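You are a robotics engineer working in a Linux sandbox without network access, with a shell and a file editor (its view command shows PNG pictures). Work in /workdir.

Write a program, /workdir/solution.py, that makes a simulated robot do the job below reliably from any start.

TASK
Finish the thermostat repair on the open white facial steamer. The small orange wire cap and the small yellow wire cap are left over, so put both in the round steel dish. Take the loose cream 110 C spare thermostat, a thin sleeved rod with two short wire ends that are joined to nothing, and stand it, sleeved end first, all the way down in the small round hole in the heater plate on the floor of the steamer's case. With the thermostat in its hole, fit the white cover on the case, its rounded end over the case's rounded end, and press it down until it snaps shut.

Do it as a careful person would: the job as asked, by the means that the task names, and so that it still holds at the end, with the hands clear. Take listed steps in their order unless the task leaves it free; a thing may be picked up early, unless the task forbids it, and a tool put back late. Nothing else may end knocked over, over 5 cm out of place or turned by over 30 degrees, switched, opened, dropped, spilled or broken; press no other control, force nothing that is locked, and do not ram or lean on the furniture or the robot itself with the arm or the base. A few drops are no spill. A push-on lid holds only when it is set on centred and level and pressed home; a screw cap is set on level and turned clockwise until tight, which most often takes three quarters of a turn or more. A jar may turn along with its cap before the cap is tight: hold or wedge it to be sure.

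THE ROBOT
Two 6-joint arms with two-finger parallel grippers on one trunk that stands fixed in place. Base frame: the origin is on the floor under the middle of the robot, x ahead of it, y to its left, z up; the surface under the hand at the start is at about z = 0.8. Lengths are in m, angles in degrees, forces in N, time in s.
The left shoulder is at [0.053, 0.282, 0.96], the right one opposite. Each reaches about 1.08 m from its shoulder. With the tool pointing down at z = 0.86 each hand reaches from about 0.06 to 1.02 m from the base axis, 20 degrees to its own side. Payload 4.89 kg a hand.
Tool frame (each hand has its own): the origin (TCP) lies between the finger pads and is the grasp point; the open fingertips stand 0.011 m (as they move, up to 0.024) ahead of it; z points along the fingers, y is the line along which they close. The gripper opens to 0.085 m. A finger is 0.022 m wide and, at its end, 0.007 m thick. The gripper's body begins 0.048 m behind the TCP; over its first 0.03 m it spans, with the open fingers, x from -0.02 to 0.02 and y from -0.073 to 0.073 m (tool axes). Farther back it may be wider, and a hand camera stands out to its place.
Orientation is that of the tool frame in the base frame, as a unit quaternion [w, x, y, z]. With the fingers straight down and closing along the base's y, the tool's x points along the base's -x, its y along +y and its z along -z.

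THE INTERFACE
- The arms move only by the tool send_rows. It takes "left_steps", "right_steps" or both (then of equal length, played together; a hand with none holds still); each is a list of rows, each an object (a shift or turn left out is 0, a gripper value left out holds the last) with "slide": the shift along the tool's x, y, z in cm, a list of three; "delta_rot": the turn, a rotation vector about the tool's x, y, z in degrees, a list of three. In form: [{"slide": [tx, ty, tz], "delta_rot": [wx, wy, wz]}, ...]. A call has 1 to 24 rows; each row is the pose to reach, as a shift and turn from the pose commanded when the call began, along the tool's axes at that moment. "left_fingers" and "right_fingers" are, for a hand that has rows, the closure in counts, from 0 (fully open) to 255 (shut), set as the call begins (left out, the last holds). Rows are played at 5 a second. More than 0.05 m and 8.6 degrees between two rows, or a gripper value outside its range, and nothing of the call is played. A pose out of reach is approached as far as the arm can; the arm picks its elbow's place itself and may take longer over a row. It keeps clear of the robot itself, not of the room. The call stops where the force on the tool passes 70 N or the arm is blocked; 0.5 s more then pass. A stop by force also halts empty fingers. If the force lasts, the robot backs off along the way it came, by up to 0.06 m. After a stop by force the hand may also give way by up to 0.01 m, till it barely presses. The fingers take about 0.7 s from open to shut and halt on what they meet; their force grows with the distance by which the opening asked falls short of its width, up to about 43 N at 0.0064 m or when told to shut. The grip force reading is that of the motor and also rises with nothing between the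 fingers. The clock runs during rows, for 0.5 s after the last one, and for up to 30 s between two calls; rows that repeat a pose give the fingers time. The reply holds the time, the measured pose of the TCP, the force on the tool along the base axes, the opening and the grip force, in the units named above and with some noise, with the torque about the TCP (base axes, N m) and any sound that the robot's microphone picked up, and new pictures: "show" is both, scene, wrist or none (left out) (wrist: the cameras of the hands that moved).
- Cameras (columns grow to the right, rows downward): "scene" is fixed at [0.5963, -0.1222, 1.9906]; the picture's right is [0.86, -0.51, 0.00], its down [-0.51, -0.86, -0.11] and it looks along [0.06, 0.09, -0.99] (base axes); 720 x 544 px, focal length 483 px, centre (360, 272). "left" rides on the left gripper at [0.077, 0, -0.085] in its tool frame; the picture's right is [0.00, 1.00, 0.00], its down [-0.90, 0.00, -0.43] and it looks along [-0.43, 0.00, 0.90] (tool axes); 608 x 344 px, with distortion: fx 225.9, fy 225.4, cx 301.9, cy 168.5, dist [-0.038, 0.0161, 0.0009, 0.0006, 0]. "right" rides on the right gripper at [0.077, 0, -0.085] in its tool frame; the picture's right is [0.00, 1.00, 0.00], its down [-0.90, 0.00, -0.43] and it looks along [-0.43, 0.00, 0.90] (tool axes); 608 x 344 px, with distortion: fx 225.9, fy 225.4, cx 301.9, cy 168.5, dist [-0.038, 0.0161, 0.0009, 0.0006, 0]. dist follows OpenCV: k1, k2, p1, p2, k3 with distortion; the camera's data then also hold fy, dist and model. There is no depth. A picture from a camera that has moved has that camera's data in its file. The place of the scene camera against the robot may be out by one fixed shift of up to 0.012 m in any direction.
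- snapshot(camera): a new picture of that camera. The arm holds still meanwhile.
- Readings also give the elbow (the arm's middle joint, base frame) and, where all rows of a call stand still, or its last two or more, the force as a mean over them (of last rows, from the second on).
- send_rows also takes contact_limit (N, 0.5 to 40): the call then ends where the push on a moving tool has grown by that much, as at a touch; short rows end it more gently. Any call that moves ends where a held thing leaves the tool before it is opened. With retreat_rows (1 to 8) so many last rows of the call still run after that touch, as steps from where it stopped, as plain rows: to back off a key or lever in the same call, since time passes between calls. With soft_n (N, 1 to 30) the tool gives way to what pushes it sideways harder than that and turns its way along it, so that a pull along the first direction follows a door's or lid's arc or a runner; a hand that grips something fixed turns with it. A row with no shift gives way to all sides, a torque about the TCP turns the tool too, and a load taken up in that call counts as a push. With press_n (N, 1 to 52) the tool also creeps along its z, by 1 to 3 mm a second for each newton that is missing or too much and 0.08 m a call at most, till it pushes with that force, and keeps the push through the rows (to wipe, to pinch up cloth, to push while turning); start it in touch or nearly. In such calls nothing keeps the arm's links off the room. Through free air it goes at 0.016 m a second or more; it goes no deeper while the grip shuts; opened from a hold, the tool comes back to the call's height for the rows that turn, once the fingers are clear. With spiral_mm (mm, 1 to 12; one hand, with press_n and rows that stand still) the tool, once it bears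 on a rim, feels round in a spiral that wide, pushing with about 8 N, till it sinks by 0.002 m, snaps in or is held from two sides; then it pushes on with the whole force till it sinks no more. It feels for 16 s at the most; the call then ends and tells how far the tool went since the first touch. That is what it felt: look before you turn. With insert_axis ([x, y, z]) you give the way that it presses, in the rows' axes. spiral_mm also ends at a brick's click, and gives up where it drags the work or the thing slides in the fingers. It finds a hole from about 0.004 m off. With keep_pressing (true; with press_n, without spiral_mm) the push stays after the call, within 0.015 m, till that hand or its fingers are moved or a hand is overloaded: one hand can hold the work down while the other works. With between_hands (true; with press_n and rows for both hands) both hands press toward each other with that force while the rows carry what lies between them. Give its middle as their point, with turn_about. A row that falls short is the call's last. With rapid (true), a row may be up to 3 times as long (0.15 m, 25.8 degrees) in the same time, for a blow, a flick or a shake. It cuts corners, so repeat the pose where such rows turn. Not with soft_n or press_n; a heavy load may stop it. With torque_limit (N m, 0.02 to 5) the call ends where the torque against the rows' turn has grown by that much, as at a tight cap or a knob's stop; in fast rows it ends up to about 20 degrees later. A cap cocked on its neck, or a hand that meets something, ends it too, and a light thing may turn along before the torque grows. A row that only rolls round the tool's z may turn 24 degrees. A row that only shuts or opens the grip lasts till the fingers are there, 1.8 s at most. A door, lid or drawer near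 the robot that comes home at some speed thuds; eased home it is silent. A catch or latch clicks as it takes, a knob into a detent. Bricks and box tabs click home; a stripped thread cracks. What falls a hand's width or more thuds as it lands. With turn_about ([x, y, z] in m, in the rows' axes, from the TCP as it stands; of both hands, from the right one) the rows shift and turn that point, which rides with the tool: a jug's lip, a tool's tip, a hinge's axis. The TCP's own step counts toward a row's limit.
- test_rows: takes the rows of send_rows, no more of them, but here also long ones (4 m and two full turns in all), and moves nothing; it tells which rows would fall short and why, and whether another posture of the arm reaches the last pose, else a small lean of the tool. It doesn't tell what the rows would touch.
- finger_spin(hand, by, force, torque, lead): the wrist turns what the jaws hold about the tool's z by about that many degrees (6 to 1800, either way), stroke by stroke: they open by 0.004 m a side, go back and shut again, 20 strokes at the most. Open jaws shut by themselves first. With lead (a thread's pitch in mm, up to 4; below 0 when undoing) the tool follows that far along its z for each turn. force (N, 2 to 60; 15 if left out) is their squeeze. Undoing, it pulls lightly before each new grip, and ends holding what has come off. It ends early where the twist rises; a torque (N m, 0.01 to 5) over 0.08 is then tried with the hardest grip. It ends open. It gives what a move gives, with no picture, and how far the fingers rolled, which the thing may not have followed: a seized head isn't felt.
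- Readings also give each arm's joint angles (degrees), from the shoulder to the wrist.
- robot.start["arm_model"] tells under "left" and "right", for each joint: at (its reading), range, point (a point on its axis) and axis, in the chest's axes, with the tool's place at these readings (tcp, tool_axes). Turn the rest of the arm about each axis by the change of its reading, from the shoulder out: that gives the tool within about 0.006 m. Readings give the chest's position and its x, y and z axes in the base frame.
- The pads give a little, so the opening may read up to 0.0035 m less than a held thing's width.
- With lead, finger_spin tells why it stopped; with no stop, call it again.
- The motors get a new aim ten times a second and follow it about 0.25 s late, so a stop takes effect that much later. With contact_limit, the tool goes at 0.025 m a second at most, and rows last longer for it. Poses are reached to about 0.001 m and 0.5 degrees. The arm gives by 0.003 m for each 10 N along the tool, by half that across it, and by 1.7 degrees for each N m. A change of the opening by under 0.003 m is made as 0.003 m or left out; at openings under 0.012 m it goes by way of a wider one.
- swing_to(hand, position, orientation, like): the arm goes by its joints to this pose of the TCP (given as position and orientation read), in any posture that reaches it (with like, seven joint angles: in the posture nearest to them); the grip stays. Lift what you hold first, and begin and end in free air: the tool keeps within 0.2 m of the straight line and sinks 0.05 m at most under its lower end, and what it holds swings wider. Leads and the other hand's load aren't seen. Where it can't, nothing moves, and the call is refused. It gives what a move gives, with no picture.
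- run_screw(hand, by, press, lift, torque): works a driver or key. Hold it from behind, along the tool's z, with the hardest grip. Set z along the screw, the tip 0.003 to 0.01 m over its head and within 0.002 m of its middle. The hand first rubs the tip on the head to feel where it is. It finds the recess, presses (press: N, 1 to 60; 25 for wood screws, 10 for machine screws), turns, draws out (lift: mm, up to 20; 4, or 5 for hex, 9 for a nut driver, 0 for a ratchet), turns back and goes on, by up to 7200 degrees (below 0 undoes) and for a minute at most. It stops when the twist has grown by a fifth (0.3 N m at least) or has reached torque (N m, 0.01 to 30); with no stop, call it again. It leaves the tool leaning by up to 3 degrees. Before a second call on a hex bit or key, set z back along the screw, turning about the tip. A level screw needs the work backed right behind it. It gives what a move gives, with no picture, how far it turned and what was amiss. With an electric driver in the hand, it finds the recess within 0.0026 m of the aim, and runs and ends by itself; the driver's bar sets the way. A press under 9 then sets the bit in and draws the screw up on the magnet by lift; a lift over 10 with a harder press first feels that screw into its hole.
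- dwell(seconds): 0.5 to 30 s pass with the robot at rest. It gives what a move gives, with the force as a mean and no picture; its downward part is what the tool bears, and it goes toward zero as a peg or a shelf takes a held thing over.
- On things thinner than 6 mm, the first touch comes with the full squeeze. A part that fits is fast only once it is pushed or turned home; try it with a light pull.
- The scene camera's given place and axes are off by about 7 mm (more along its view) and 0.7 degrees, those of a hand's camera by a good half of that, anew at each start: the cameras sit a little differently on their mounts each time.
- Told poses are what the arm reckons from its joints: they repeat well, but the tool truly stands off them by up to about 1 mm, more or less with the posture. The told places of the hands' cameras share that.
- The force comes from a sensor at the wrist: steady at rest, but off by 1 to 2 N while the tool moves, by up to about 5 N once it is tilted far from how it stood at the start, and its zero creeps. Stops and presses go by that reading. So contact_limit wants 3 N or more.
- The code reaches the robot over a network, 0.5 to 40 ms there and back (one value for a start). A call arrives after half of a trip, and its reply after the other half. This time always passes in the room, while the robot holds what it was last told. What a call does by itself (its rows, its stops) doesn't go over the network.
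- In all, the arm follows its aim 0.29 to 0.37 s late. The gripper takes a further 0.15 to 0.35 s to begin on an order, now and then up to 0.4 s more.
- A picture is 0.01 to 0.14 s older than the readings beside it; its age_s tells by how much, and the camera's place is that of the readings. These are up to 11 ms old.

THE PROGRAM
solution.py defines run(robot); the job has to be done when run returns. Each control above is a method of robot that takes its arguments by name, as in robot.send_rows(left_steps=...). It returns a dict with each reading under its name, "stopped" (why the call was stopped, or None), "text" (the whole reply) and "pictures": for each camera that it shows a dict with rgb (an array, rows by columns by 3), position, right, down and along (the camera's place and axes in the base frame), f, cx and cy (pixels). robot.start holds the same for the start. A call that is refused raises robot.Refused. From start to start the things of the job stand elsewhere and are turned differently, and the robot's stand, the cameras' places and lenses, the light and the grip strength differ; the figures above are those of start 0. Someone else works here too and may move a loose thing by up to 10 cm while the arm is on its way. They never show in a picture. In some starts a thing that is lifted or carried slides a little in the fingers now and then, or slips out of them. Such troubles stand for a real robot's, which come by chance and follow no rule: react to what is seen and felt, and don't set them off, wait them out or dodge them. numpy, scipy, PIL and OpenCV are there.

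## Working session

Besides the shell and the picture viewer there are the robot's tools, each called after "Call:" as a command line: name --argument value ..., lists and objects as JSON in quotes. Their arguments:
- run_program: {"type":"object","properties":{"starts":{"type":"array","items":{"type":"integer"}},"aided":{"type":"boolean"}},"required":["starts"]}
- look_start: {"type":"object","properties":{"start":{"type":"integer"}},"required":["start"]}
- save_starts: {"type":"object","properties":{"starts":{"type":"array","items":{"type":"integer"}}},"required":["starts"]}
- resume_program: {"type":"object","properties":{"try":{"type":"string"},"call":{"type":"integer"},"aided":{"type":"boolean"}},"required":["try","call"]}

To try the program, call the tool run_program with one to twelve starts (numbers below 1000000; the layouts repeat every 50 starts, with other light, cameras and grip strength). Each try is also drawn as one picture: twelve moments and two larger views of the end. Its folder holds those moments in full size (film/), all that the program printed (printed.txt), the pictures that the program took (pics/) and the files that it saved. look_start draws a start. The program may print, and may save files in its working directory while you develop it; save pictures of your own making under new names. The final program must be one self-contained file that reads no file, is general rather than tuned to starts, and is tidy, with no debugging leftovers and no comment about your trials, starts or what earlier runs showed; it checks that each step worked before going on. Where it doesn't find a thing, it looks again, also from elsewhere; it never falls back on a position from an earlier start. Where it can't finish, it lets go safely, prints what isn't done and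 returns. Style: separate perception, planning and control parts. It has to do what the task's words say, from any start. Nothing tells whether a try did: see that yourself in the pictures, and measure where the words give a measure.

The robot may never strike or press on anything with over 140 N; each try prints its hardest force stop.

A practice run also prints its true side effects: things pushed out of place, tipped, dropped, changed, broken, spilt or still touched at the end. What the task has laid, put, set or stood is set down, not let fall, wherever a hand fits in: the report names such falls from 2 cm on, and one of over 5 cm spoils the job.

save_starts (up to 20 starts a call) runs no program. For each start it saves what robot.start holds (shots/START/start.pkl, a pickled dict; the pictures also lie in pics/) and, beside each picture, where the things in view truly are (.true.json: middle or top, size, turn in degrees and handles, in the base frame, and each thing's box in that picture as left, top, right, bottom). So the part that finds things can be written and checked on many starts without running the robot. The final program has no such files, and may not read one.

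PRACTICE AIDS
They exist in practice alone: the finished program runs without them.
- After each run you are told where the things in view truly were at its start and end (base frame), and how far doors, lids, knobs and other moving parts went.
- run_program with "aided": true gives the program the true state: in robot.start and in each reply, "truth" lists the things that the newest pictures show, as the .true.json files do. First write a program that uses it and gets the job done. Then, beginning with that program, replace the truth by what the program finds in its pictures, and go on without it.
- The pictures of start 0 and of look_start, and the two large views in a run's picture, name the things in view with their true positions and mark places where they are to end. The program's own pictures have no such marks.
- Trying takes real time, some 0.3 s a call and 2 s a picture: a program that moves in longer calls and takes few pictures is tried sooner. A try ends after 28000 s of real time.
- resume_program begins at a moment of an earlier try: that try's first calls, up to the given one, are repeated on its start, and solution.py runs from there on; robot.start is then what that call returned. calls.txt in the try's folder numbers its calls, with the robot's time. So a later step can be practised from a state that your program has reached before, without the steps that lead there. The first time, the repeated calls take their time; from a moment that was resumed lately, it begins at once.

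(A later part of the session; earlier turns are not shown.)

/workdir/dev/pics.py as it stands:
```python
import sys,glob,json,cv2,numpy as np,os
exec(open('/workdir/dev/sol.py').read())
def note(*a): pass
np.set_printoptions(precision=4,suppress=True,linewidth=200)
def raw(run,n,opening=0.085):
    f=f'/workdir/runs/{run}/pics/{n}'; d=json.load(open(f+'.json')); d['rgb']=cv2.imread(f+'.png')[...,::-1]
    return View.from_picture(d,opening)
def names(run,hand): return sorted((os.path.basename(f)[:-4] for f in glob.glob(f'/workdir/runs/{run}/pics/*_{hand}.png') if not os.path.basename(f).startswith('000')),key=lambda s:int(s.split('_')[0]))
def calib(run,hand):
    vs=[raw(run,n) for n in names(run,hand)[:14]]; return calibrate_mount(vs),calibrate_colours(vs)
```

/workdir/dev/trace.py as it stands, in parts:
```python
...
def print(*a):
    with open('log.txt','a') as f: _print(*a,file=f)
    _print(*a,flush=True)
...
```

Call:
run_program --starts '[633,634,635,636,639,640,641,642,643,645,647,649]' --aided false

```text
start 633: the program ran to its end; ended at 460 s after 309 calls; force stops 0; side effects: none; picture: runs/079_start633/film.png
truly, at the start (base frame, m): wire cap middle [0.894, 0.316, 0.81], turned 96.0 degrees; steel parts dish middle [0.31, 0.212, 0.821], turned 169.0 degrees; wire cap middle [0.902, 0.277, 0.81], turned 79.0 degrees; spare thermostat middle [0.401, -0.15, 0.804], turned 90.0 degrees; heater hole top [0.673, 0.01, 0.819], turned -90.0 degrees; facial steamer middle [0.645, -0.008, 0.875], turned -90.0 degrees; steam nozzle middle [0.645, -0.25, 0.87], turned to 0.0 degrees (shut 0.0, open 90.0); insulating tape middle [0.65, 0.335, 0.814], turned 50.0 degrees; insulation offcut middle [0.55, -0.35, 0.802],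 turned 30.0 degrees; white switch lead middle [0.605, 0.063, 0.9]; white lamp lead middle [0.619, 0.076, 0.881]; arm set screw middle [0.641, -0.042, 0.886], turned to 0.0 degrees (shut 0.0, open 540.0); insulating tape middle [0.705, 0.195, 0.814], turned -70.0 degrees; blackened fuse middle [0.62, 0.47, 0.803], turned -11.0 degrees; front strap screw middle [0.621, -0.048, 0.86], turned to 0.0 degrees (shut 0.0, open 540.0); heat knob middle [0.545, -0.024, 0.889], turned to 35.0 degrees (shut -35.0, open 35.0)
truly, at the end (base frame, m): wire cap middle [0.314, 0.228, 0.819], turned 75.0 degrees; steel parts dish middle [0.31, 0.212, 0.821], turned 169.0 degrees; wire cap middle [0.305, 0.195, 0.819], turned 74.0 degrees; facial steamer middle [0.645, -0.008, 0.875], turned -90.0 degrees; pliers middle [0.559, -0.518, 0.808], turned -15.0 degrees; steamer cord middle [0.543, 0.491, 0.807]; blackened fuse middle [0.62, 0.47, 0.803], turned -11.0 degrees; insulation offcut middle [0.55, -0.35, 0.802], turned 30.0 degrees
truly, parts that move: steam nozzle turns from 0 (shut) to 90 (open) degrees: 0 at the start, 0 to 0 on the way, 0 at the end; arm set screw turns from 0 (shut) to 540 (open) degrees: 0 at the start, 0 to 0 on the way, 0 at the end; front strap screw turns from 0 (shut) to 540 (open) degrees: 0 at the start, 0 to 0 on the way, 0 at the end; heat knob turns from -35 (shut) to 35 (open) degrees: 35 at the start, 35 to 35 on the way, 35 at the end; steamer power switch turns from -25 (shut) to 25 (open) degrees: -25 at the start, -25 to -25 on the way, -25 at the end; fuse test button slides from 0 (shut) to 2 (open) mm: -0 at the start, -0 to -0 on the way, -0 at the end; breaker test button slides from 0 (shut) to 2 (open) mm: -0 at the start, -0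 to -0 on the way, -0 at the end; outlet breaker turns from -25 (shut) to 25 (open) degrees: 25 at the start, 25 to 25 on the way, 25 at the end
Done: find the open steamer.
Done: put both wire caps in the dish.
Done: stand the spare thermostat in the hole.
Done: fit the cover and snap it shut.

start 634: the program ran to its end; ended at 442 s after 299 calls; force stops 0; side effects: none; picture: runs/079_start634/film.png
truly, at the start (base frame, m): wire cap middle [0.894, 0.266, 0.81], turned 96.0 degrees; steel parts dish middle [0.298, 0.208, 0.821], turned 49.0 degrees; wire cap middle [0.902, 0.227, 0.81], turned 79.0 degrees; spare thermostat middle [0.401, -0.2, 0.804], turned 90.0 degrees; facial steamer middle [0.645, -0.058, 0.875], turned -90.0 degrees; heat knob middle [0.545, -0.074, 0.889], turned to 35.0 degrees (shut -35.0, open 35.0); arm set screw middle [0.641, -0.092, 0.886], turned to 0.0 degrees (shut 0.0, open 540.0); insulating tape middle [0.65, 0.285, 0.814], turned 50.0 degrees; white switch lead middle [0.605, 0.013, 0.9]; steamer power switch middle [0.542, -0.019, 0.884], turned to -25.0 degrees (shut -25.0, open 25.0); steam nozzle middle [0.645, -0.3, 0.87], turned to 0.0 degrees (shut 0.0, open 90.0); red wire splice middle [0.655, -0.048, 0.882], turned 106.0 degrees; thermostat lead middle [0.614, -0.054, 0.861]; insulating tape middle [0.705, 0.145, 0.814], turned -70.0 degrees; blue wire middle [0.661, 0.014, 0.871]; red wire middle [0.646, -0.01, 0.884]
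truly, at the end (base frame, m): wire cap middle [0.293, 0.192, 0.819], turned 73.0 degrees; steel parts dish middle [0.298, 0.208, 0.821], turned 49.0 degrees; wire cap middle [0.303, 0.225, 0.819], turned 73.0 degrees; facial steamer middle [0.645, -0.058, 0.875], turned -90.0 degrees; pliers middle [0.559, -0.568, 0.808], turned -15.0 degrees; steamer cord middle [0.543, 0.441, 0.807]; insulation offcut middle [0.55, -0.4, 0.802], turned 30.0 degrees; insulation offcut middle [0.595, -0.445, 0.802], turned 110.0 degrees; fuse tester middle [0.63, 0.63, 0.818], turned -90.0 degrees
truly, parts that move: heat knob turns from -35 (shut) to 35 (open) degrees: 35 at the start, 35 to 35 on the way, 35 at the end; arm set screw turns from 0 (shut) to 540 (open) degrees: 0 at the start, 0 to 0 on the way, 0 at the end; steamer power switch turns from -25 (shut) to 25 (open) degrees: -25 at the start, -25 to -25 on the way, -25 at the end; steam nozzle turns from 0 (shut) to 90 (open) degrees: 0 at the start, 0 to 0 on the way, 0 at the end; fuse test button slides from 0 (shut) to 2 (open) mm: -0 at the start, -0 to -0 on the way, -0 at the end; breaker test button slides from 0 (shut) to 2 (open) mm: -0 at the start, -0 to -0 on the way, -0 at the end; outlet breaker turns from -25 (shut) to 25 (open) degrees: 25 at the start, 25 to 25 on the way, 25 at the end; front strap screw turns from 0 (shut) to 540 (open) degrees: 0 at the start, 0 to 0 on the way, 0 at the end
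Done: find the open steamer.
Done: put both wire caps in the dish.
Done: stand the spare thermostat in the hole.
Done: fit the cover and snap it shut.

start 635: the program ran to its end; ended at 420 s after 298 calls; force stops 0; side effects: none; picture: runs/079_start635/film.png
truly, at the start (base frame, m): wire cap middle [0.894, 0.316, 0.81], turned 96.0 degrees; steel parts dish middle [0.286, 0.072, 0.821], turned -17.0 degrees; wire cap middle [0.902, 0.277, 0.81], turned 79.0 degrees; spare thermostat middle [0.401, -0.15, 0.804], turned 90.0 degrees; heater hole top [0.673, 0.01, 0.819], turned -90.0 degrees; facial steamer middle [0.645, -0.008, 0.875], turned -90.0 degrees; steam nozzle middle [0.645, -0.25, 0.87], turned to 0.0 degrees (shut 0.0, open 90.0); heat knob middle [0.545, -0.024, 0.889], turned to 35.0 degrees (shut -35.0, open 35.0); insulation offcut middle [0.55, -0.35, 0.802], turned 30.0 degrees; wired thermostat middle [0.596, -0.032, 0.844], turned 177.0 degrees; steamer power switch middle [0.542, 0.031, 0.884], turned to -25.0 degrees (shut -25.0, open 25.0); thermostat lead middle [0.614, -0.004, 0.861]; red wire splice middle [0.655, 0.002, 0.882], turned 106.0 degrees; white lamp lead middle [0.619, 0.076, 0.881]; thermostat lead middle [0.599, 0.02, 0.842]; red wire middle [0.646, 0.04, 0.884]
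truly, at the end (base frame, m): wire cap middle [0.297, 0.085, 0.819], turned 52.0 degrees; steel parts dish middle [0.286, 0.072, 0.821], turned -17.0 degrees; wire cap middle [0.276, 0.059, 0.819], turned 52.0 degrees; facial steamer middle [0.645, -0.008, 0.875], turned -90.0 degrees; pliers middle [0.559, -0.518, 0.808], turned -15.0 degrees; steamer cord middle [0.543, 0.491, 0.807]; fuse test button middle [0.594, 0.68, 0.831], slid to -0.0 (shut 0.0, open 0.002); blackened fuse middle [0.62, 0.47, 0.803], turned -11.0 degrees; insulation offcut middle [0.55, -0.35, 0.802], turned 30.0 degrees; fuse tester middle [0.63, 0.68, 0.818], turned -90.0 degrees
truly, parts that move: steam nozzle turns from 0 (shut) to 90 (open) degrees: 0 at the start, 0 to 0 on the way, 0 at the end; heat knob turns from -35 (shut) to 35 (open) degrees: 35 at the start, 35 to 35 on the way, 35 at the end; steamer power switch turns from -25 (shut) to 25 (open) degrees: -25 at the start, -25 to -25 on the way, -25 at the end; fuse test button slides from 0 (shut) to 2 (open) mm: -0 at the start, -0 to -0 on the way, -0 at the end; breaker test button slides from 0 (shut) to 2 (open) mm: -0 at the start, -0 to -0 on the way, -0 at the end; outlet breaker turns from -25 (shut) to 25 (open) degrees: 25 at the start, 25 to 25 on the way, 25 at the end; arm set screw turns from 0 (shut) to 540 (open) degrees: 0 at the start, 0 to 0 on the way, 0 at the end; rear strap screw turns from 0 (shut) to 540 (open) degrees: 0 at the start, 0 to 0 on the way, 0 at the end
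Done: find the open steamer.
Done: put both wire caps in the dish.
Done: stand the spare thermostat in the hole.
Done: fit the cover and snap it shut.

start 636: the program ran to its end; ended at 558 s after 367 calls; force stops 0; side effects: none; picture: runs/079_start636/film.png
truly, at the start (base frame, m): wire cap middle [0.894, 0.316, 0.81], turned 96.0 degrees; steel parts dish middle [0.278, 0.289, 0.821], turned 9.0 degrees; wire cap middle [0.902, 0.277, 0.81], turned 79.0 degrees; spare thermostat middle [0.401, -0.15, 0.804], turned 90.0 degrees; heater hole top [0.673, 0.01, 0.819], turned -90.0 degrees; facial steamer middle [0.645, -0.008, 0.875], turned -90.0 degrees; steam nozzle middle [0.645, -0.25, 0.87], turned to 0.0 degrees (shut 0.0, open 90.0); white switch lead middle [0.605, 0.063, 0.9]; insulation offcut middle [0.55, -0.35, 0.802], turned 30.0 degrees; white lamp lead middle [0.619, 0.076, 0.881]; insulation offcut middle [0.595, -0.395, 0.802], turned 110.0 degrees; arm set screw middle [0.641, -0.042, 0.886], turned to 0.0 degrees (shut 0.0, open 540.0); blue wire middle [0.661, 0.064, 0.871]; red wire middle [0.646, 0.04, 0.884]; steamer power switch middle [0.542, 0.031, 0.884], turned to -25.0 degrees (shut -25.0, open 25.0); insulating tape middle [0.65, 0.335, 0.814], turned 50.0 degrees
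truly, at the end (base frame, m): wire cap middle [0.277, 0.306, 0.819], turned 91.0 degrees; steel parts dish middle [0.278, 0.289, 0.821], turned 9.0 degrees; wire cap middle [0.278, 0.272, 0.819], turned 91.0 degrees; facial steamer middle [0.645, -0.007, 0.875], turned -90.0 degrees; pliers middle [0.559, -0.518, 0.808], turned -15.0 degrees; steamer cord middle [0.544, 0.491, 0.807]; fuse test button middle [0.594, 0.68, 0.831], slid to -0.0 (shut 0.0, open 0.002); blackened fuse middle [0.62, 0.47, 0.803], turned -11.0 degrees; fuse tester middle [0.63, 0.68, 0.818], turned -90.0 degrees; insulation offcut middle [0.55, -0.35, 0.802], turned 30.0 degrees
truly, parts that move: steam nozzle turns from 0 (shut) to 90 (open) degrees: 0 at the start, 0 to 0 on the way, 0 at the end; arm set screw turns from 0 (shut) to 540 (open) degrees: 0 at the start, 0 to 0 on the way, 0 at the end; steamer power switch turns from -25 (shut) to 25 (open) degrees: -25 at the start, -25 to -25 on the way, -25 at the end; heat knob turns from -35 (shut) to 35 (open) degrees: 35 at the start, 35 to 35 on the way, 35 at the end; fuse test button slides from 0 (shut) to 2 (open) mm: -0 at the start, -0 to -0 on the way, -0 at the end; breaker test button slides from 0 (shut) to 2 (open) mm: -0 at the start, -0 to -0 on the way, -0 at the end; outlet breaker turns from -25 (shut) to 25 (open) degrees: 25 at the start, 25 to 25 on the way, 25 at the end; rear strap screw turns from 0 (shut) to 540 (open) degrees: 0 at the start, 0 to 0 on the way, 0 at the end
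Done: find the open steamer.
Done: put both wire caps in the dish.
Done: stand the spare thermostat in the hole.
Trouble: the cover slipped out of the right hand.
Trouble: the right hand met something.
Done: fit the cover and snap it shut.

start 639: the program ran to its end; ended at 433 s after 307 calls; force stops 0; side effects: none; picture: runs/079_start639/film.png
truly, at the start (base frame, m): wire cap middle [0.894, 0.316, 0.81], turned 96.0 degrees; steel parts dish middle [0.289, 0.135, 0.821], turned -106.0 degrees; wire cap middle [0.902, 0.277, 0.81], turned 79.0 degrees; spare thermostat middle [0.401, -0.15, 0.804], turned 90.0 degrees; heater hole top [0.673, 0.01, 0.819], turned -90.0 degrees; facial steamer middle [0.645, -0.008, 0.875], turned -90.0 degrees; white switch lead middle [0.605, 0.063, 0.9]; white lamp lead middle [0.619, 0.076, 0.881]; insulating tape middle [0.65, 0.335, 0.814], turned 50.0 degrees; steam nozzle middle [0.645, -0.25, 0.87], turned to 0.0 degrees (shut 0.0, open 90.0); heat knob middle [0.545, -0.024, 0.889], turned to 35.0 degrees (shut -35.0, open 35.0); blue wire middle [0.661, 0.064, 0.871]; insulating tape middle [0.705, 0.195, 0.814], turned -70.0 degrees; steamer power switch middle [0.542, 0.031, 0.884], turned to -25.0 degrees (shut -25.0, open 25.0); red wire middle [0.646, 0.04, 0.884]; brown wire middle [0.619, 0.055, 0.851]
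truly, at the end (base frame, m): wire cap middle [0.281, 0.119, 0.819], turned 60.0 degrees; steel parts dish middle [0.289, 0.135, 0.821], turned -106.0 degrees; wire cap middle [0.298, 0.149, 0.819], turned 60.0 degrees; facial steamer middle [0.645, -0.008, 0.875], turned -90.0 degrees; pliers middle [0.559, -0.518, 0.808], turned -15.0 degrees; steamer cord middle [0.544, 0.491, 0.807]; fuse test button middle [0.594, 0.68, 0.831], slid to -0.0 (shut 0.0, open 0.002); blackened fuse middle [0.62, 0.47, 0.803], turned -11.0 degrees; insulation offcut middle [0.55, -0.35, 0.802], turned 30.0 degrees; fuse tester middle [0.63, 0.68, 0.818], turned -90.0 degrees
truly, parts that move: steam nozzle turns from 0 (shut) to 90 (open) degrees: 0 at the start, 0 to 0 on the way, 0 at the end; heat knob turns from -35 (shut) to 35 (open) degrees: 35 at the start, 35 to 35 on the way, 35 at the end; steamer power switch turns from -25 (shut) to 25 (open) degrees: -25 at the start, -25 to -25 on the way, -25 at the end; fuse test button slides from 0 (shut) to 2 (open) mm: -0 at the start, -0 to -0 on the way, -0 at the end; breaker test button slides from 0 (shut) to 2 (open) mm: -0 at the start, -0 to -0 on the way, -0 at the end; outlet breaker turns from -25 (shut) to 25 (open) degrees: 25 at the start, 25 to 25 on the way, 25 at the end; arm set screw turns from 0 (shut) to 540 (open) degrees: 0 at the start, 0 to 0 on the way, 0 at the end; work lamp switch turns from -25 (shut) to 25 (open) degrees: 25 at the start, 25 to 25 on the way, 25 at the end
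Done: find the open steamer.
Done: put both wire caps in the dish.
Done: stand the spare thermostat in the hole.
Done: fit the cover and snap it shut.

start 640: the program ran to its end; ended at 449 s after 308 calls; force stops 1, the hardest at 70 N; side effects: none; picture: runs/079_start640/film.png
truly, at the start (base frame, m): wire cap middle [0.894, 0.316, 0.81], turned 96.0 degrees; steel parts dish middle [0.313, 0.2, 0.821], turned 5.0 degrees; wire cap middle [0.902, 0.277, 0.81], turned 79.0 degrees; spare thermostat middle [0.401, -0.15, 0.804], turned 90.0 degrees; heater hole top [0.673, 0.01, 0.819], turned -90.0 degrees; facial steamer middle [0.645, -0.008, 0.875], turned -90.0 degrees; steam nozzle middle [0.645, -0.25, 0.87], turned to 0.0 degrees (shut 0.0, open 90.0); white switch lead middle [0.605, 0.063, 0.9]; arm set screw middle [0.641, -0.042, 0.886], turned to 0.0 degrees (shut 0.0, open 540.0); heat knob middle [0.545, -0.024, 0.889], turned to 35.0 degrees (shut -35.0, open 35.0); white lamp lead middle [0.619, 0.076, 0.881]; front strap screw middle [0.621, -0.048, 0.86], turned to 0.0 degrees (shut 0.0, open 540.0); insulation offcut middle [0.55, -0.35, 0.802], turned 30.0 degrees; insulating tape middle [0.65, 0.335, 0.814], turned 50.0 degrees; blue wire middle [0.661, 0.064, 0.871]; wired thermostat middle [0.596, -0.032, 0.844], turned 177.0 degrees
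truly, at the end (base frame, m): wire cap middle [0.318, 0.216, 0.819], turned 73.0 degrees; steel parts dish middle [0.313, 0.2, 0.821], turned 5.0 degrees; wire cap middle [0.307, 0.184, 0.819], turned 72.0 degrees; facial steamer middle [0.645, -0.008, 0.875], turned -90.0 degrees; pliers middle [0.559, -0.518, 0.808], turned -15.0 degrees; steamer cord middle [0.544, 0.491, 0.807]; blackened fuse middle [0.62, 0.47, 0.803], turned -11.0 degrees; insulation offcut middle [0.55, -0.35, 0.802], turned 30.0 degrees
truly, parts that move: steam nozzle turns from 0 (shut) to 90 (open) degrees: 0 at the start, 0 to 0 on the way, 0 at the end; arm set screw turns from 0 (shut) to 540 (open) degrees: 0 at the start, 0 to 0 on the way, 0 at the end; heat knob turns from -35 (shut) to 35 (open) degrees: 35 at the start, 35 to 35 on the way, 35 at the end; front strap screw turns from 0 (shut) to 540 (open) degrees: 0 at the start, 0 to 0 on the way, 0 at the end; steamer power switch turns from -25 (shut) to 25 (open) degrees: -25 at the start, -25 to -25 on the way, -25 at the end; fuse test button slides from 0 (shut) to 2 (open) mm: -0 at the start, -0 to -0 on the way, -0 at the end; breaker test button slides from 0 (shut) to 2 (open) mm: -0 at the start, -0 to -0 on the way, -0 at the end; outlet breaker turns from -25 (shut) to 25 (open) degrees: 25 at the start, 25 to 25 on the way, 25 at the end
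Done: find the open steamer.
Done: put both wire caps in the dish.
Done: stand the spare thermostat in the hole.
Done: fit the cover and snap it shut.

start 641: the program ran to its end; ended at 425 s after 279 calls; force stops 0; side effects: none; picture: runs/079_start641/film.png
truly, at the start (base frame, m): wire cap middle [0.894, 0.266, 0.81], turned 96.0 degrees; steel parts dish middle [0.277, 0.049, 0.821], turned 65.0 degrees; wire cap middle [0.902, 0.227, 0.81], turned 79.0 degrees; spare thermostat middle [0.401, -0.2, 0.804], turned 90.0 degrees; heater hole top [0.673, -0.04, 0.819], turned -90.0 degrees; facial steamer middle [0.645, -0.058, 0.875], turned -90.0 degrees; white switch lead middle [0.605, 0.013, 0.9]; steamer power switch middle [0.542, -0.019, 0.884], turned to -25.0 degrees (shut -25.0, open 25.0); heat knob middle [0.545, -0.074, 0.889], turned to 35.0 degrees (shut -35.0, open 35.0); red wire middle [0.646, -0.01, 0.884]; blue wire middle [0.661, 0.014, 0.871]; steam nozzle middle [0.645, -0.3, 0.87], turned to 0.0 degrees (shut 0.0, open 90.0); brown wire middle [0.619, 0.005, 0.851]; heater wire middle [0.662, -0.002, 0.857]; red wire splice middle [0.655, -0.048, 0.882], turned 106.0 degrees; thermostat lead middle [0.599, -0.03, 0.842]
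truly, at the end (base frame, m): wire cap middle [0.288, 0.063, 0.819], turned 49.0 degrees; steel parts dish middle [0.277, 0.049, 0.821], turned 65.0 degrees; wire cap middle [0.266, 0.037, 0.819], turned 49.0 degrees; facial steamer middle [0.645, -0.058, 0.875], turned -90.0 degrees; pliers middle [0.559, -0.568, 0.808], turned -15.0 degrees; steamer cord middle [0.544, 0.441, 0.807]; insulation offcut middle [0.55, -0.4, 0.802], turned 30.0 degrees; fuse tester middle [0.63, 0.63, 0.818], turned -90.0 degrees; insulation offcut middle [0.595, -0.445, 0.802], turned 110.0 degrees
truly, parts that move: steamer power switch turns from -25 (shut) to 25 (open) degrees: -25 at the start, -25 to -25 on the way, -25 at the end; heat knob turns from -35 (shut) to 35 (open) degrees: 35 at the start, 35 to 35 on the way, 35 at the end; steam nozzle turns from 0 (shut) to 90 (open) degrees: 0 at the start, 0 to 0 on the way, 0 at the end; fuse test button slides from 0 (shut) to 2 (open) mm: -0 at the start, -0 to -0 on the way, -0 at the end; breaker test button slides from 0 (shut) to 2 (open) mm: -0 at the start, -0 to -0 on the way, -0 at the end; outlet breaker turns from -25 (shut) to 25 (open) degrees: 25 at the start, 25 to 25 on the way, 25 at the end; front strap screw turns from 0 (shut) to 540 (open) degrees: 0 at the start, 0 to 0 on the way, 0 at the end; arm set screw turns from 0 (shut) to 540 (open) degrees: 0 at the start, 0 to 0 on the way, 0 at the end
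Done: find the open steamer.
Done: put both wire caps in the dish.
Done: stand the spare thermostat in the hole.
Done: fit the cover and snap it shut.

start 642: the program ran to its end; ended at 429 s after 293 calls; force stops 0; side effects: none; picture: runs/079_start642/film.png
truly, at the start (base frame, m): wire cap middle [0.894, 0.317, 0.81], turned 96.0 degrees; steel parts dish middle [0.289, 0.121, 0.821], turned -155.0 degrees; wire cap middle [0.902, 0.277, 0.81], turned 79.0 degrees; spare thermostat middle [0.401, -0.15, 0.804], turned 90.0 degrees; facial steamer middle [0.645, -0.007, 0.875], turned -90.0 degrees; heat knob middle [0.545, -0.024, 0.889], turned to 35.0 degrees (shut -35.0, open 35.0); steam nozzle middle [0.645, -0.25, 0.87], turned to 0.0 degrees (shut 0.0, open 90.0); white switch lead middle [0.605, 0.063, 0.9]; wired thermostat middle [0.596, -0.032, 0.844], turned 177.0 degrees; steamer power switch middle [0.542, 0.031, 0.884], turned to -25.0 degrees (shut -25.0, open 25.0); white lamp lead middle [0.619, 0.076, 0.881]; thermostat lead middle [0.614, -0.004, 0.861]; red wire splice middle [0.655, 0.002, 0.882], turned 106.0 degrees; red wire middle [0.646, 0.04, 0.884]; thermostat lead middle [0.599, 0.02, 0.842]; blue wire middle [0.661, 0.064, 0.871]
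truly, at the end (base frame, m): wire cap middle [0.297, 0.136, 0.819], turned 59.0 degrees; steel parts dish middle [0.289, 0.121, 0.821], turned -155.0 degrees; wire cap middle [0.28, 0.107, 0.819], turned 58.0 degrees; facial steamer middle [0.645, -0.007, 0.875], turned -90.0 degrees; pliers middle [0.559, -0.518, 0.808], turned -15.0 degrees; steamer cord middle [0.543, 0.491, 0.807]; blackened fuse middle [0.62, 0.47, 0.803], turned -11.0 degrees; insulation offcut middle [0.55, -0.35, 0.802], turned 30.0 degrees
truly, parts that move: heat knob turns from -35 (shut) to 35 (open) degrees: 35 at the start, 35 to 35 on the way, 35 at the end; steam nozzle turns from 0 (shut) to 90 (open) degrees: 0 at the start, 0 to 0 on the way, 0 at the end; steamer power switch turns from -25 (shut) to 25 (open) degrees: -25 at the start, -25 to -25 on the way, -25 at the end; fuse test button slides from 0 (shut) to 2 (open) mm: -0 at the start, -0 to -0 on the way, -0 at the end; breaker test button slides from 0 (shut) to 2 (open) mm: -0 at the start, -0 to -0 on the way, -0 at the end; outlet breaker turns from -25 (shut) to 25 (open) degrees: 25 at the start, 25 to 25 on the way, 25 at the end; arm set screw turns from 0 (shut) to 540 (open) degrees: 0 at the start, 0 to 0 on the way, 0 at the end; front strap screw turns from 0 (shut) to 540 (open) degrees: 0 at the start, 0 to 0 on the way, 0 at the end
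Done: find the open steamer.
Done: put both wire caps in the dish.
Done: stand the spare thermostat in the hole.
Done: fit the cover and snap it shut.

start 643: the program ran to its end; ended at 427 s after 289 calls; force stops 0; side effects: none; picture: runs/079_start643/film.png
truly, at the start (base frame, m): wire cap middle [0.894, 0.317, 0.81], turned 96.0 degrees; steel parts dish middle [0.354, 0.216, 0.821], turned 53.0 degrees; wire cap middle [0.902, 0.277, 0.81], turned 79.0 degrees; spare thermostat middle [0.401, -0.15, 0.804], turned 90.0 degrees; heater hole top [0.673, 0.01, 0.819], turned -90.0 degrees; facial steamer middle [0.645, -0.007, 0.875], turned -90.0 degrees; heat knob middle [0.545, -0.024, 0.889], turned to 35.0 degrees (shut -35.0, open 35.0); insulating tape middle [0.65, 0.335, 0.814], turned 50.0 degrees; arm set screw middle [0.641, -0.041, 0.886], turned to 0.0 degrees (shut 0.0, open 540.0); steam nozzle middle [0.645, -0.25, 0.87], turned to 0.0 degrees (shut 0.0, open 90.0); steamer power switch middle [0.542, 0.031, 0.884], turned to -25.0 degrees (shut -25.0, open 25.0); red wire splice middle [0.655, 0.002, 0.882], turned 106.0 degrees; wired thermostat middle [0.596, -0.032, 0.844], turned 177.0 degrees; thermostat lead middle [0.614, -0.004, 0.861]; blackened fuse middle [0.62, 0.47, 0.803], turned -11.0 degrees; white switch lead middle [0.605, 0.063, 0.9]
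truly, at the end (base frame, m): wire cap middle [0.357, 0.232, 0.819], turned 77.0 degrees; steel parts dish middle [0.354, 0.216, 0.821], turned 53.0 degrees; wire cap middle [0.35, 0.199, 0.819], turned 77.0 degrees; facial steamer middle [0.645, -0.008, 0.875], turned -90.0 degrees; pliers middle [0.559, -0.518, 0.808], turned -15.0 degrees; steamer cord middle [0.543, 0.491, 0.807]; fuse test button middle [0.594, 0.68, 0.831], slid to -0.0 (shut 0.0, open 0.002); blackened fuse middle [0.62, 0.47, 0.803], turned -11.0 degrees; fuse tester middle [0.63, 0.68, 0.818], turned -90.0 degrees; insulation offcut middle [0.55, -0.35, 0.802], turned 30.0 degrees
truly, parts that move: heat knob turns from -35 (shut) to 35 (open) degrees: 35 at the start, 35 to 35 on the way, 35 at the end; arm set screw turns from 0 (shut) to 540 (open) degrees: 0 at the start, 0 to 0 on the way, 0 at the end; steam nozzle turns from 0 (shut) to 90 (open) degrees: 0 at the start, 0 to 0 on the way, 0 at the end; steamer power switch turns from -25 (shut) to 25 (open) degrees: -25 at the start, -25 to -25 on the way, -25 at the end; fuse test button slides from 0 (shut) to 2 (open) mm: -0 at the start, -0 to -0 on the way, -0 at the end; breaker test button slides from 0 (shut) to 2 (open) mm: -0 at the start, -0 to -0 on the way, -0 at the end; outlet breaker turns from -25 (shut) to 25 (open) degrees: 25 at the start, 25 to 25 on the way, 25 at the end; front strap screw turns from 0 (shut) to 540 (open) degrees: 0 at the start, 0 to 0 on the way, 0 at the end
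Done: find the open steamer.
Done: put both wire caps in the dish.
Done: stand the spare thermostat in the hole.
Done: fit the cover and snap it shut.

start 645: the program ran to its end; ended at 415 s after 281 calls; force stops 0; side effects: none; picture: runs/079_start645/film.png
truly, at the start (base frame, m): wire cap middle [0.894, 0.266, 0.81], turned 96.0 degrees; steel parts dish middle [0.32, 0.164, 0.821], turned -161.0 degrees; wire cap middle [0.902, 0.227, 0.81], turned 79.0 degrees; spare thermostat middle [0.401, -0.2, 0.804], turned 90.0 degrees; heater hole top [0.673, -0.04, 0.819], turned -90.0 degrees; facial steamer middle [0.645, -0.058, 0.875], turned -90.0 degrees; steam nozzle middle [0.645, -0.3, 0.87], turned to 0.0 degrees (shut 0.0, open 90.0); heat knob middle [0.545, -0.074, 0.889], turned to 35.0 degrees (shut -35.0, open 35.0); arm set screw middle [0.641, -0.092, 0.886], turned to 0.0 degrees (shut 0.0, open 540.0); wired thermostat middle [0.596, -0.082, 0.844], turned 177.0 degrees; thermostat lead middle [0.614, -0.054, 0.861]; red wire splice middle [0.655, -0.048, 0.882], turned 106.0 degrees; insulation offcut middle [0.55, -0.4, 0.802], turned 30.0 degrees; steamer power switch middle [0.542, -0.019, 0.884], turned to -25.0 degrees (shut -25.0, open 25.0); white switch lead middle [0.605, 0.013, 0.9]; red wire middle [0.646, -0.01, 0.884]
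truly, at the end (base frame, m): wire cap middle [0.314, 0.148, 0.819], turned 67.0 degrees; steel parts dish middle [0.32, 0.164, 0.821], turned -161.0 degrees; wire cap middle [0.326, 0.179, 0.819], turned 67.0 degrees; facial steamer middle [0.645, -0.058, 0.875], turned -90.0 degrees; pliers middle [0.559, -0.568, 0.808], turned -15.0 degrees; fuse test button middle [0.594, 0.63, 0.831], slid to -0.0 (shut 0.0, open 0.002); steamer cord middle [0.543, 0.441, 0.807]; insulation offcut middle [0.55, -0.4, 0.802], turned 30.0 degrees; fuse tester middle [0.63, 0.63, 0.818], turned -90.0 degrees; insulation offcut middle [0.595, -0.445, 0.802], turned 110.0 degrees
truly, parts that move: steam nozzle turns from 0 (shut) to 90 (open) degrees: 0 at the start, 0 to 0 on the way, 0 at the end; heat knob turns from -35 (shut) to 35 (open) degrees: 35 at the start, 35 to 35 on the way, 35 at the end; arm set screw turns from 0 (shut) to 540 (open) degrees: 0 at the start, 0 to 0 on the way, 0 at the end; steamer power switch turns from -25 (shut) to 25 (open) degrees: -25 at the start, -25 to -25 on the way, -25 at the end; fuse test button slides from 0 (shut) to 2 (open) mm: -0 at the start, -0 to -0 on the way, -0 at the end; breaker test button slides from 0 (shut) to 2 (open) mm: -0 at the start, -0 to -0 on the way, -0 at the end; outlet breaker turns from -25 (shut) to 25 (open) degrees: 25 at the start, 25 to 25 on the way, 25 at the end; front strap screw turns from 0 (shut) to 540 (open) degrees: 0 at the start, 0 to 0 on the way, 0 at the end
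Done: find the open steamer.
Done: put both wire caps in the dish.
Done: stand the spare thermostat in the hole.
Done: fit the cover and snap it shut.

start 647: the program ran to its end; ended at 422 s after 301 calls; force stops 0; side effects: none; picture: runs/079_start647/film.png
truly, at the start (base frame, m): wire cap middle [0.894, 0.316, 0.81], turned 96.0 degrees; steel parts dish middle [0.284, 0.253, 0.821], turned -106.0 degrees; wire cap middle [0.902, 0.277, 0.81], turned 79.0 degrees; spare thermostat middle [0.401, -0.15, 0.804], turned 90.0 degrees; heater hole top [0.673, 0.01, 0.819], turned -90.0 degrees; facial steamer middle [0.645, -0.008, 0.875], turned -90.0 degrees; steam nozzle middle [0.645, -0.25, 0.87], turned to 0.0 degrees (shut 0.0, open 90.0); heat knob middle [0.545, -0.024, 0.889], turned to 35.0 degrees (shut -35.0, open 35.0); white lamp lead middle [0.619, 0.076, 0.881]; steamer power switch middle [0.542, 0.031, 0.884], turned to -25.0 degrees (shut -25.0, open 25.0); red wire middle [0.646, 0.04, 0.884]; wired thermostat middle [0.596, -0.032, 0.844], turned 177.0 degrees; blue wire middle [0.661, 0.064, 0.871]; brown wire middle [0.619, 0.055, 0.851]; thermostat lead middle [0.614, -0.004, 0.861]; red wire splice middle [0.655, 0.002, 0.882], turned 106.0 degrees
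truly, at the end (base frame, m): wire cap middle [0.287, 0.27, 0.819], turned 82.0 degrees; steel parts dish middle [0.284, 0.253, 0.821], turned -106.0 degrees; wire cap middle [0.282, 0.236, 0.819], turned 82.0 degrees; facial steamer middle [0.645, -0.007, 0.875], turned -90.0 degrees; steamer cord middle [0.543, 0.491, 0.807]; pliers middle [0.559, -0.518, 0.808], turned -15.0 degrees; blackened fuse middle [0.62, 0.47, 0.803], turned -11.0 degrees
truly, parts that move: steam nozzle turns from 0 (shut) to 90 (open) degrees: 0 at the start, 0 to 0 on the way, 0 at the end; heat knob turns from -35 (shut) to 35 (open) degrees: 35 at the start, 35 to 35 on the way, 35 at the end; steamer power switch turns from -25 (shut) to 25 (open) degrees: -25 at the start, -25 to -25 on the way, -25 at the end; fuse test button slides from 0 (shut) to 2 (open) mm: -0 at the start, -0 to -0 on the way, -0 at the end; breaker test button slides from 0 (shut) to 2 (open) mm: -0 at the start, -0 to -0 on the way, -0 at the end; outlet breaker turns from -25 (shut) to 25 (open) degrees: 25 at the start, 25 to 25 on the way, 25 at the end; arm set screw turns from 0 (shut) to 540 (open) degrees: 0 at the start, 0 to 0 on the way, 0 at the end; work lamp switch turns from -25 (shut) to 25 (open) degrees: 25 at the start, 25 to 25 on the way, 25 at the end
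Done: find the open steamer.
Done: put both wire caps in the dish.
Done: stand the spare thermostat in the hole.
Done: fit the cover and snap it shut.

start 649: the program ran to its end; ended at 419 s after 295 calls; force stops 0; side effects: none; picture: runs/079_start649/film.png
truly, at the start (base frame, m): wire cap middle [0.894, 0.266, 0.81], turned 96.0 degrees; steel parts dish middle [0.329, 0.057, 0.821], turned -97.0 degrees; wire cap middle [0.902, 0.227, 0.81], turned 79.0 degrees; spare thermostat middle [0.401, -0.2, 0.804], turned 90.0 degrees; facial steamer middle [0.645, -0.058, 0.875], turned -90.0 degrees; heat knob middle [0.545, -0.074, 0.889], turned to 35.0 degrees (shut -35.0, open 35.0); steam nozzle middle [0.645, -0.3, 0.87], turned to 0.0 degrees (shut 0.0, open 90.0); steamer power switch middle [0.542, -0.019, 0.884], turned to -25.0 degrees (shut -25.0, open 25.0); thermostat lead middle [0.614, -0.054, 0.861]; red wire splice middle [0.655, -0.048, 0.882], turned 106.0 degrees; white switch lead middle [0.605, 0.013, 0.9]; red wire middle [0.646, -0.01, 0.884]; thermostat lead middle [0.599, -0.03, 0.842]; brown wire splice middle [0.619, -0.035, 0.842], turned 16.0 degrees; white lamp lead middle [0.619, 0.026, 0.881]; brown wire middle [0.619, 0.005, 0.851]
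truly, at the end (base frame, m): wire cap middle [0.339, 0.072, 0.819], turned 54.0 degrees; steel parts dish middle [0.329, 0.057, 0.821], turned -97.0 degrees; wire cap middle [0.319, 0.044, 0.819], turned 54.0 degrees; facial steamer middle [0.645, -0.058, 0.875], turned -90.0 degrees; pliers middle [0.559, -0.568, 0.808], turned -15.0 degrees; steamer cord middle [0.543, 0.441, 0.807]; insulation offcut middle [0.55, -0.4, 0.802], turned 30.0 degrees; insulation offcut middle [0.595, -0.445, 0.802], turned 110.0 degrees; fuse tester middle [0.63, 0.63, 0.818], turned -90.0 degrees
truly, parts that move: heat knob turns from -35 (shut) to 35 (open) degrees: 35 at the start, 35 to 35 on the way, 35 at the end; steam nozzle turns from 0 (shut) to 90 (open) degrees: 0 at the start, 0 to 0 on the way, 0 at the end; steamer power switch turns from -25 (shut) to 25 (open) degrees: -25 at the start, -25 to -25 on the way, -25 at the end; fuse test button slides from 0 (shut) to 2 (open) mm: -0 at the start, -0 to -0 on the way, -0 at the end; breaker test button slides from 0 (shut) to 2 (open) mm: -0 at the start, -0 to -0 on the way, -0 at the end; outlet breaker turns from -25 (shut) to 25 (open) degrees: 25 at the start, 25 to 25 on the way, 25 at the end; arm set screw turns from 0 (shut) to 540 (open) degrees: 0 at the start, 0 to 0 on the way, 0 at the end; rear strap screw turns from 0 (shut) to 540 (open) degrees: 0 at the start, 0 to 0 on the way, 0 at the end
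Done: find the open steamer.
Done: put both wire caps in the dish.
Done: stand the spare thermostat in the hole.
Done: fit the cover and snap it shut.
```

```bash
cd /workdir; cmp solution.py final_v3.py && echo same; OMP_NUM_THREADS=1 python3 dev/verify.py 079 2>&1 | tail -1; for s in 640 636; do ls runs/079_start$s/pics | grep png | tail -14 | tr '\n' ' '; echo; done; tail -32 runs/079_start640/calls.txt | awk '{printf "%s:%.1f%s ", $1,$2-p,substr($4,1,2); p=$2}'; echo; grep -il "stop" runs/079_start640/*.txt
```

```text
same
173_left.png 180_right.png 207_right.png 214_left.png 229_left.png 236_left.png 238_left.png 245_right.png 289_left.png 290_right.png 305_left.png 306_right.png 325_left.png 343_left.png 
240_left.png 246_right.png 273_left.png 275_left.png 281_right.png 307_left.png 309_left.png 315_right.png 358_left.png 359_right.png 373_left.png 374_right.png 391_left.png 407_left.png 
277:407.3se 278:1.4se 279:1.3se 280:1.7se 281:3.7se 282:1.1se 283:1.1se 284:0.0te 285:1.5se 286:3.7se 287:0.0sn 288:0.1te 289:1.1se 290:1.3se 291:1.0se 292:1.1se 293:1.1se 294:1.7se 295:1.5se 296:1.5se 297:1.4se 298:1.7se 299:1.1se 300:1.3se 301:0.0te 302:1.1se 303:1.1se 304:0.0sn 305:1.4se 306:4.3se 307:1.1se 308:1.0se 
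```

View /workdir/view/v.png

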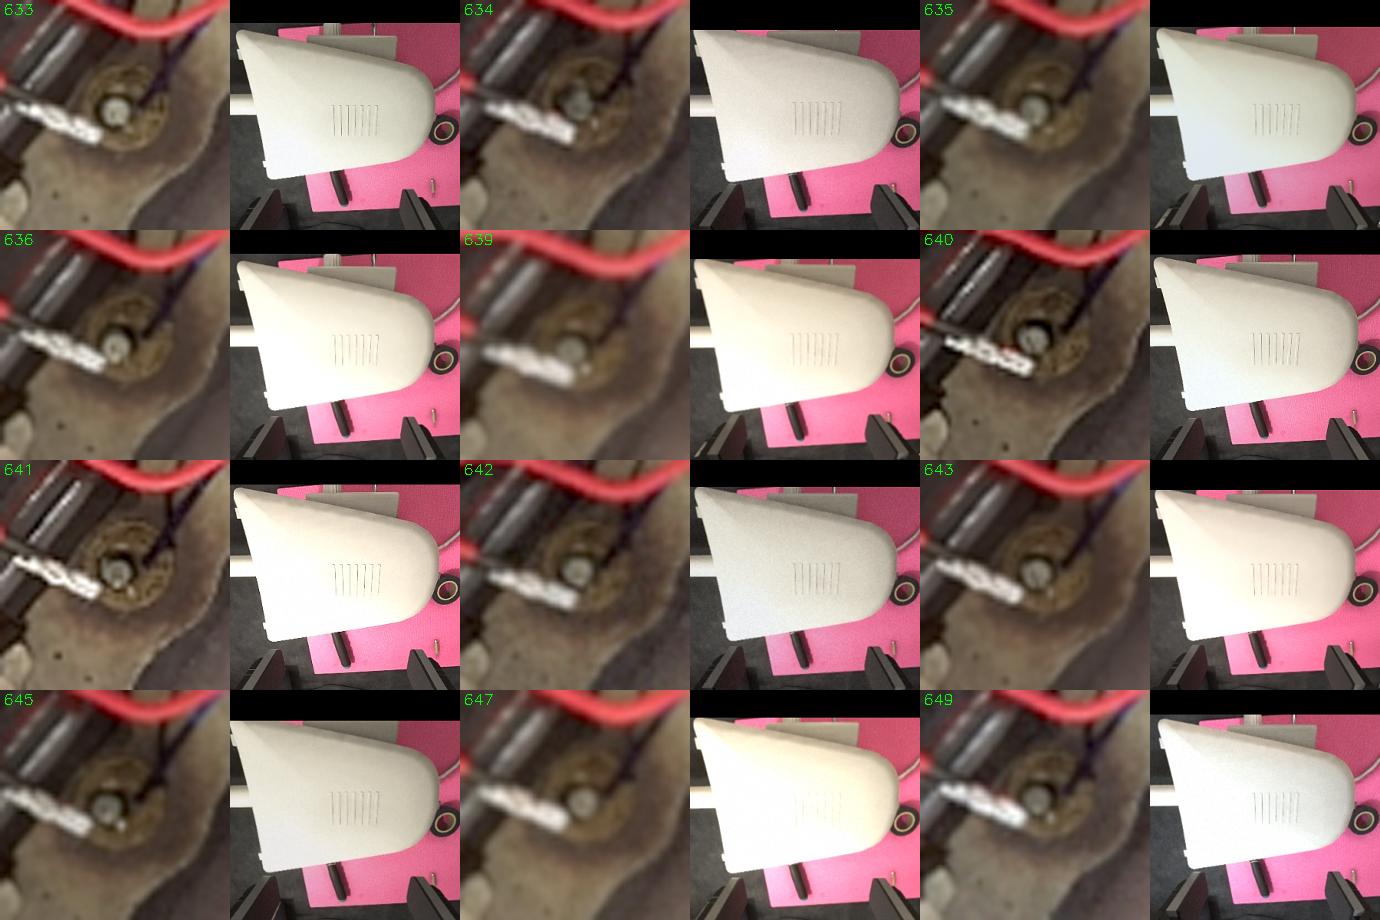

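```bash
cd /workdir && cmp solution.py final_v3.py && echo same && python3 -c "import ast;ast.parse(open('solution.py').read());print('parses')" && wc -l solution.py && grep -n -i -E "open\(|pickle|truth|imwrite|\.save\(|np\.load|debug" solution.py | head
```

```text
same
parses
1590 solution.py
598:def looks_open(view, case):
1521:            if looks_open(view, self.case):
```

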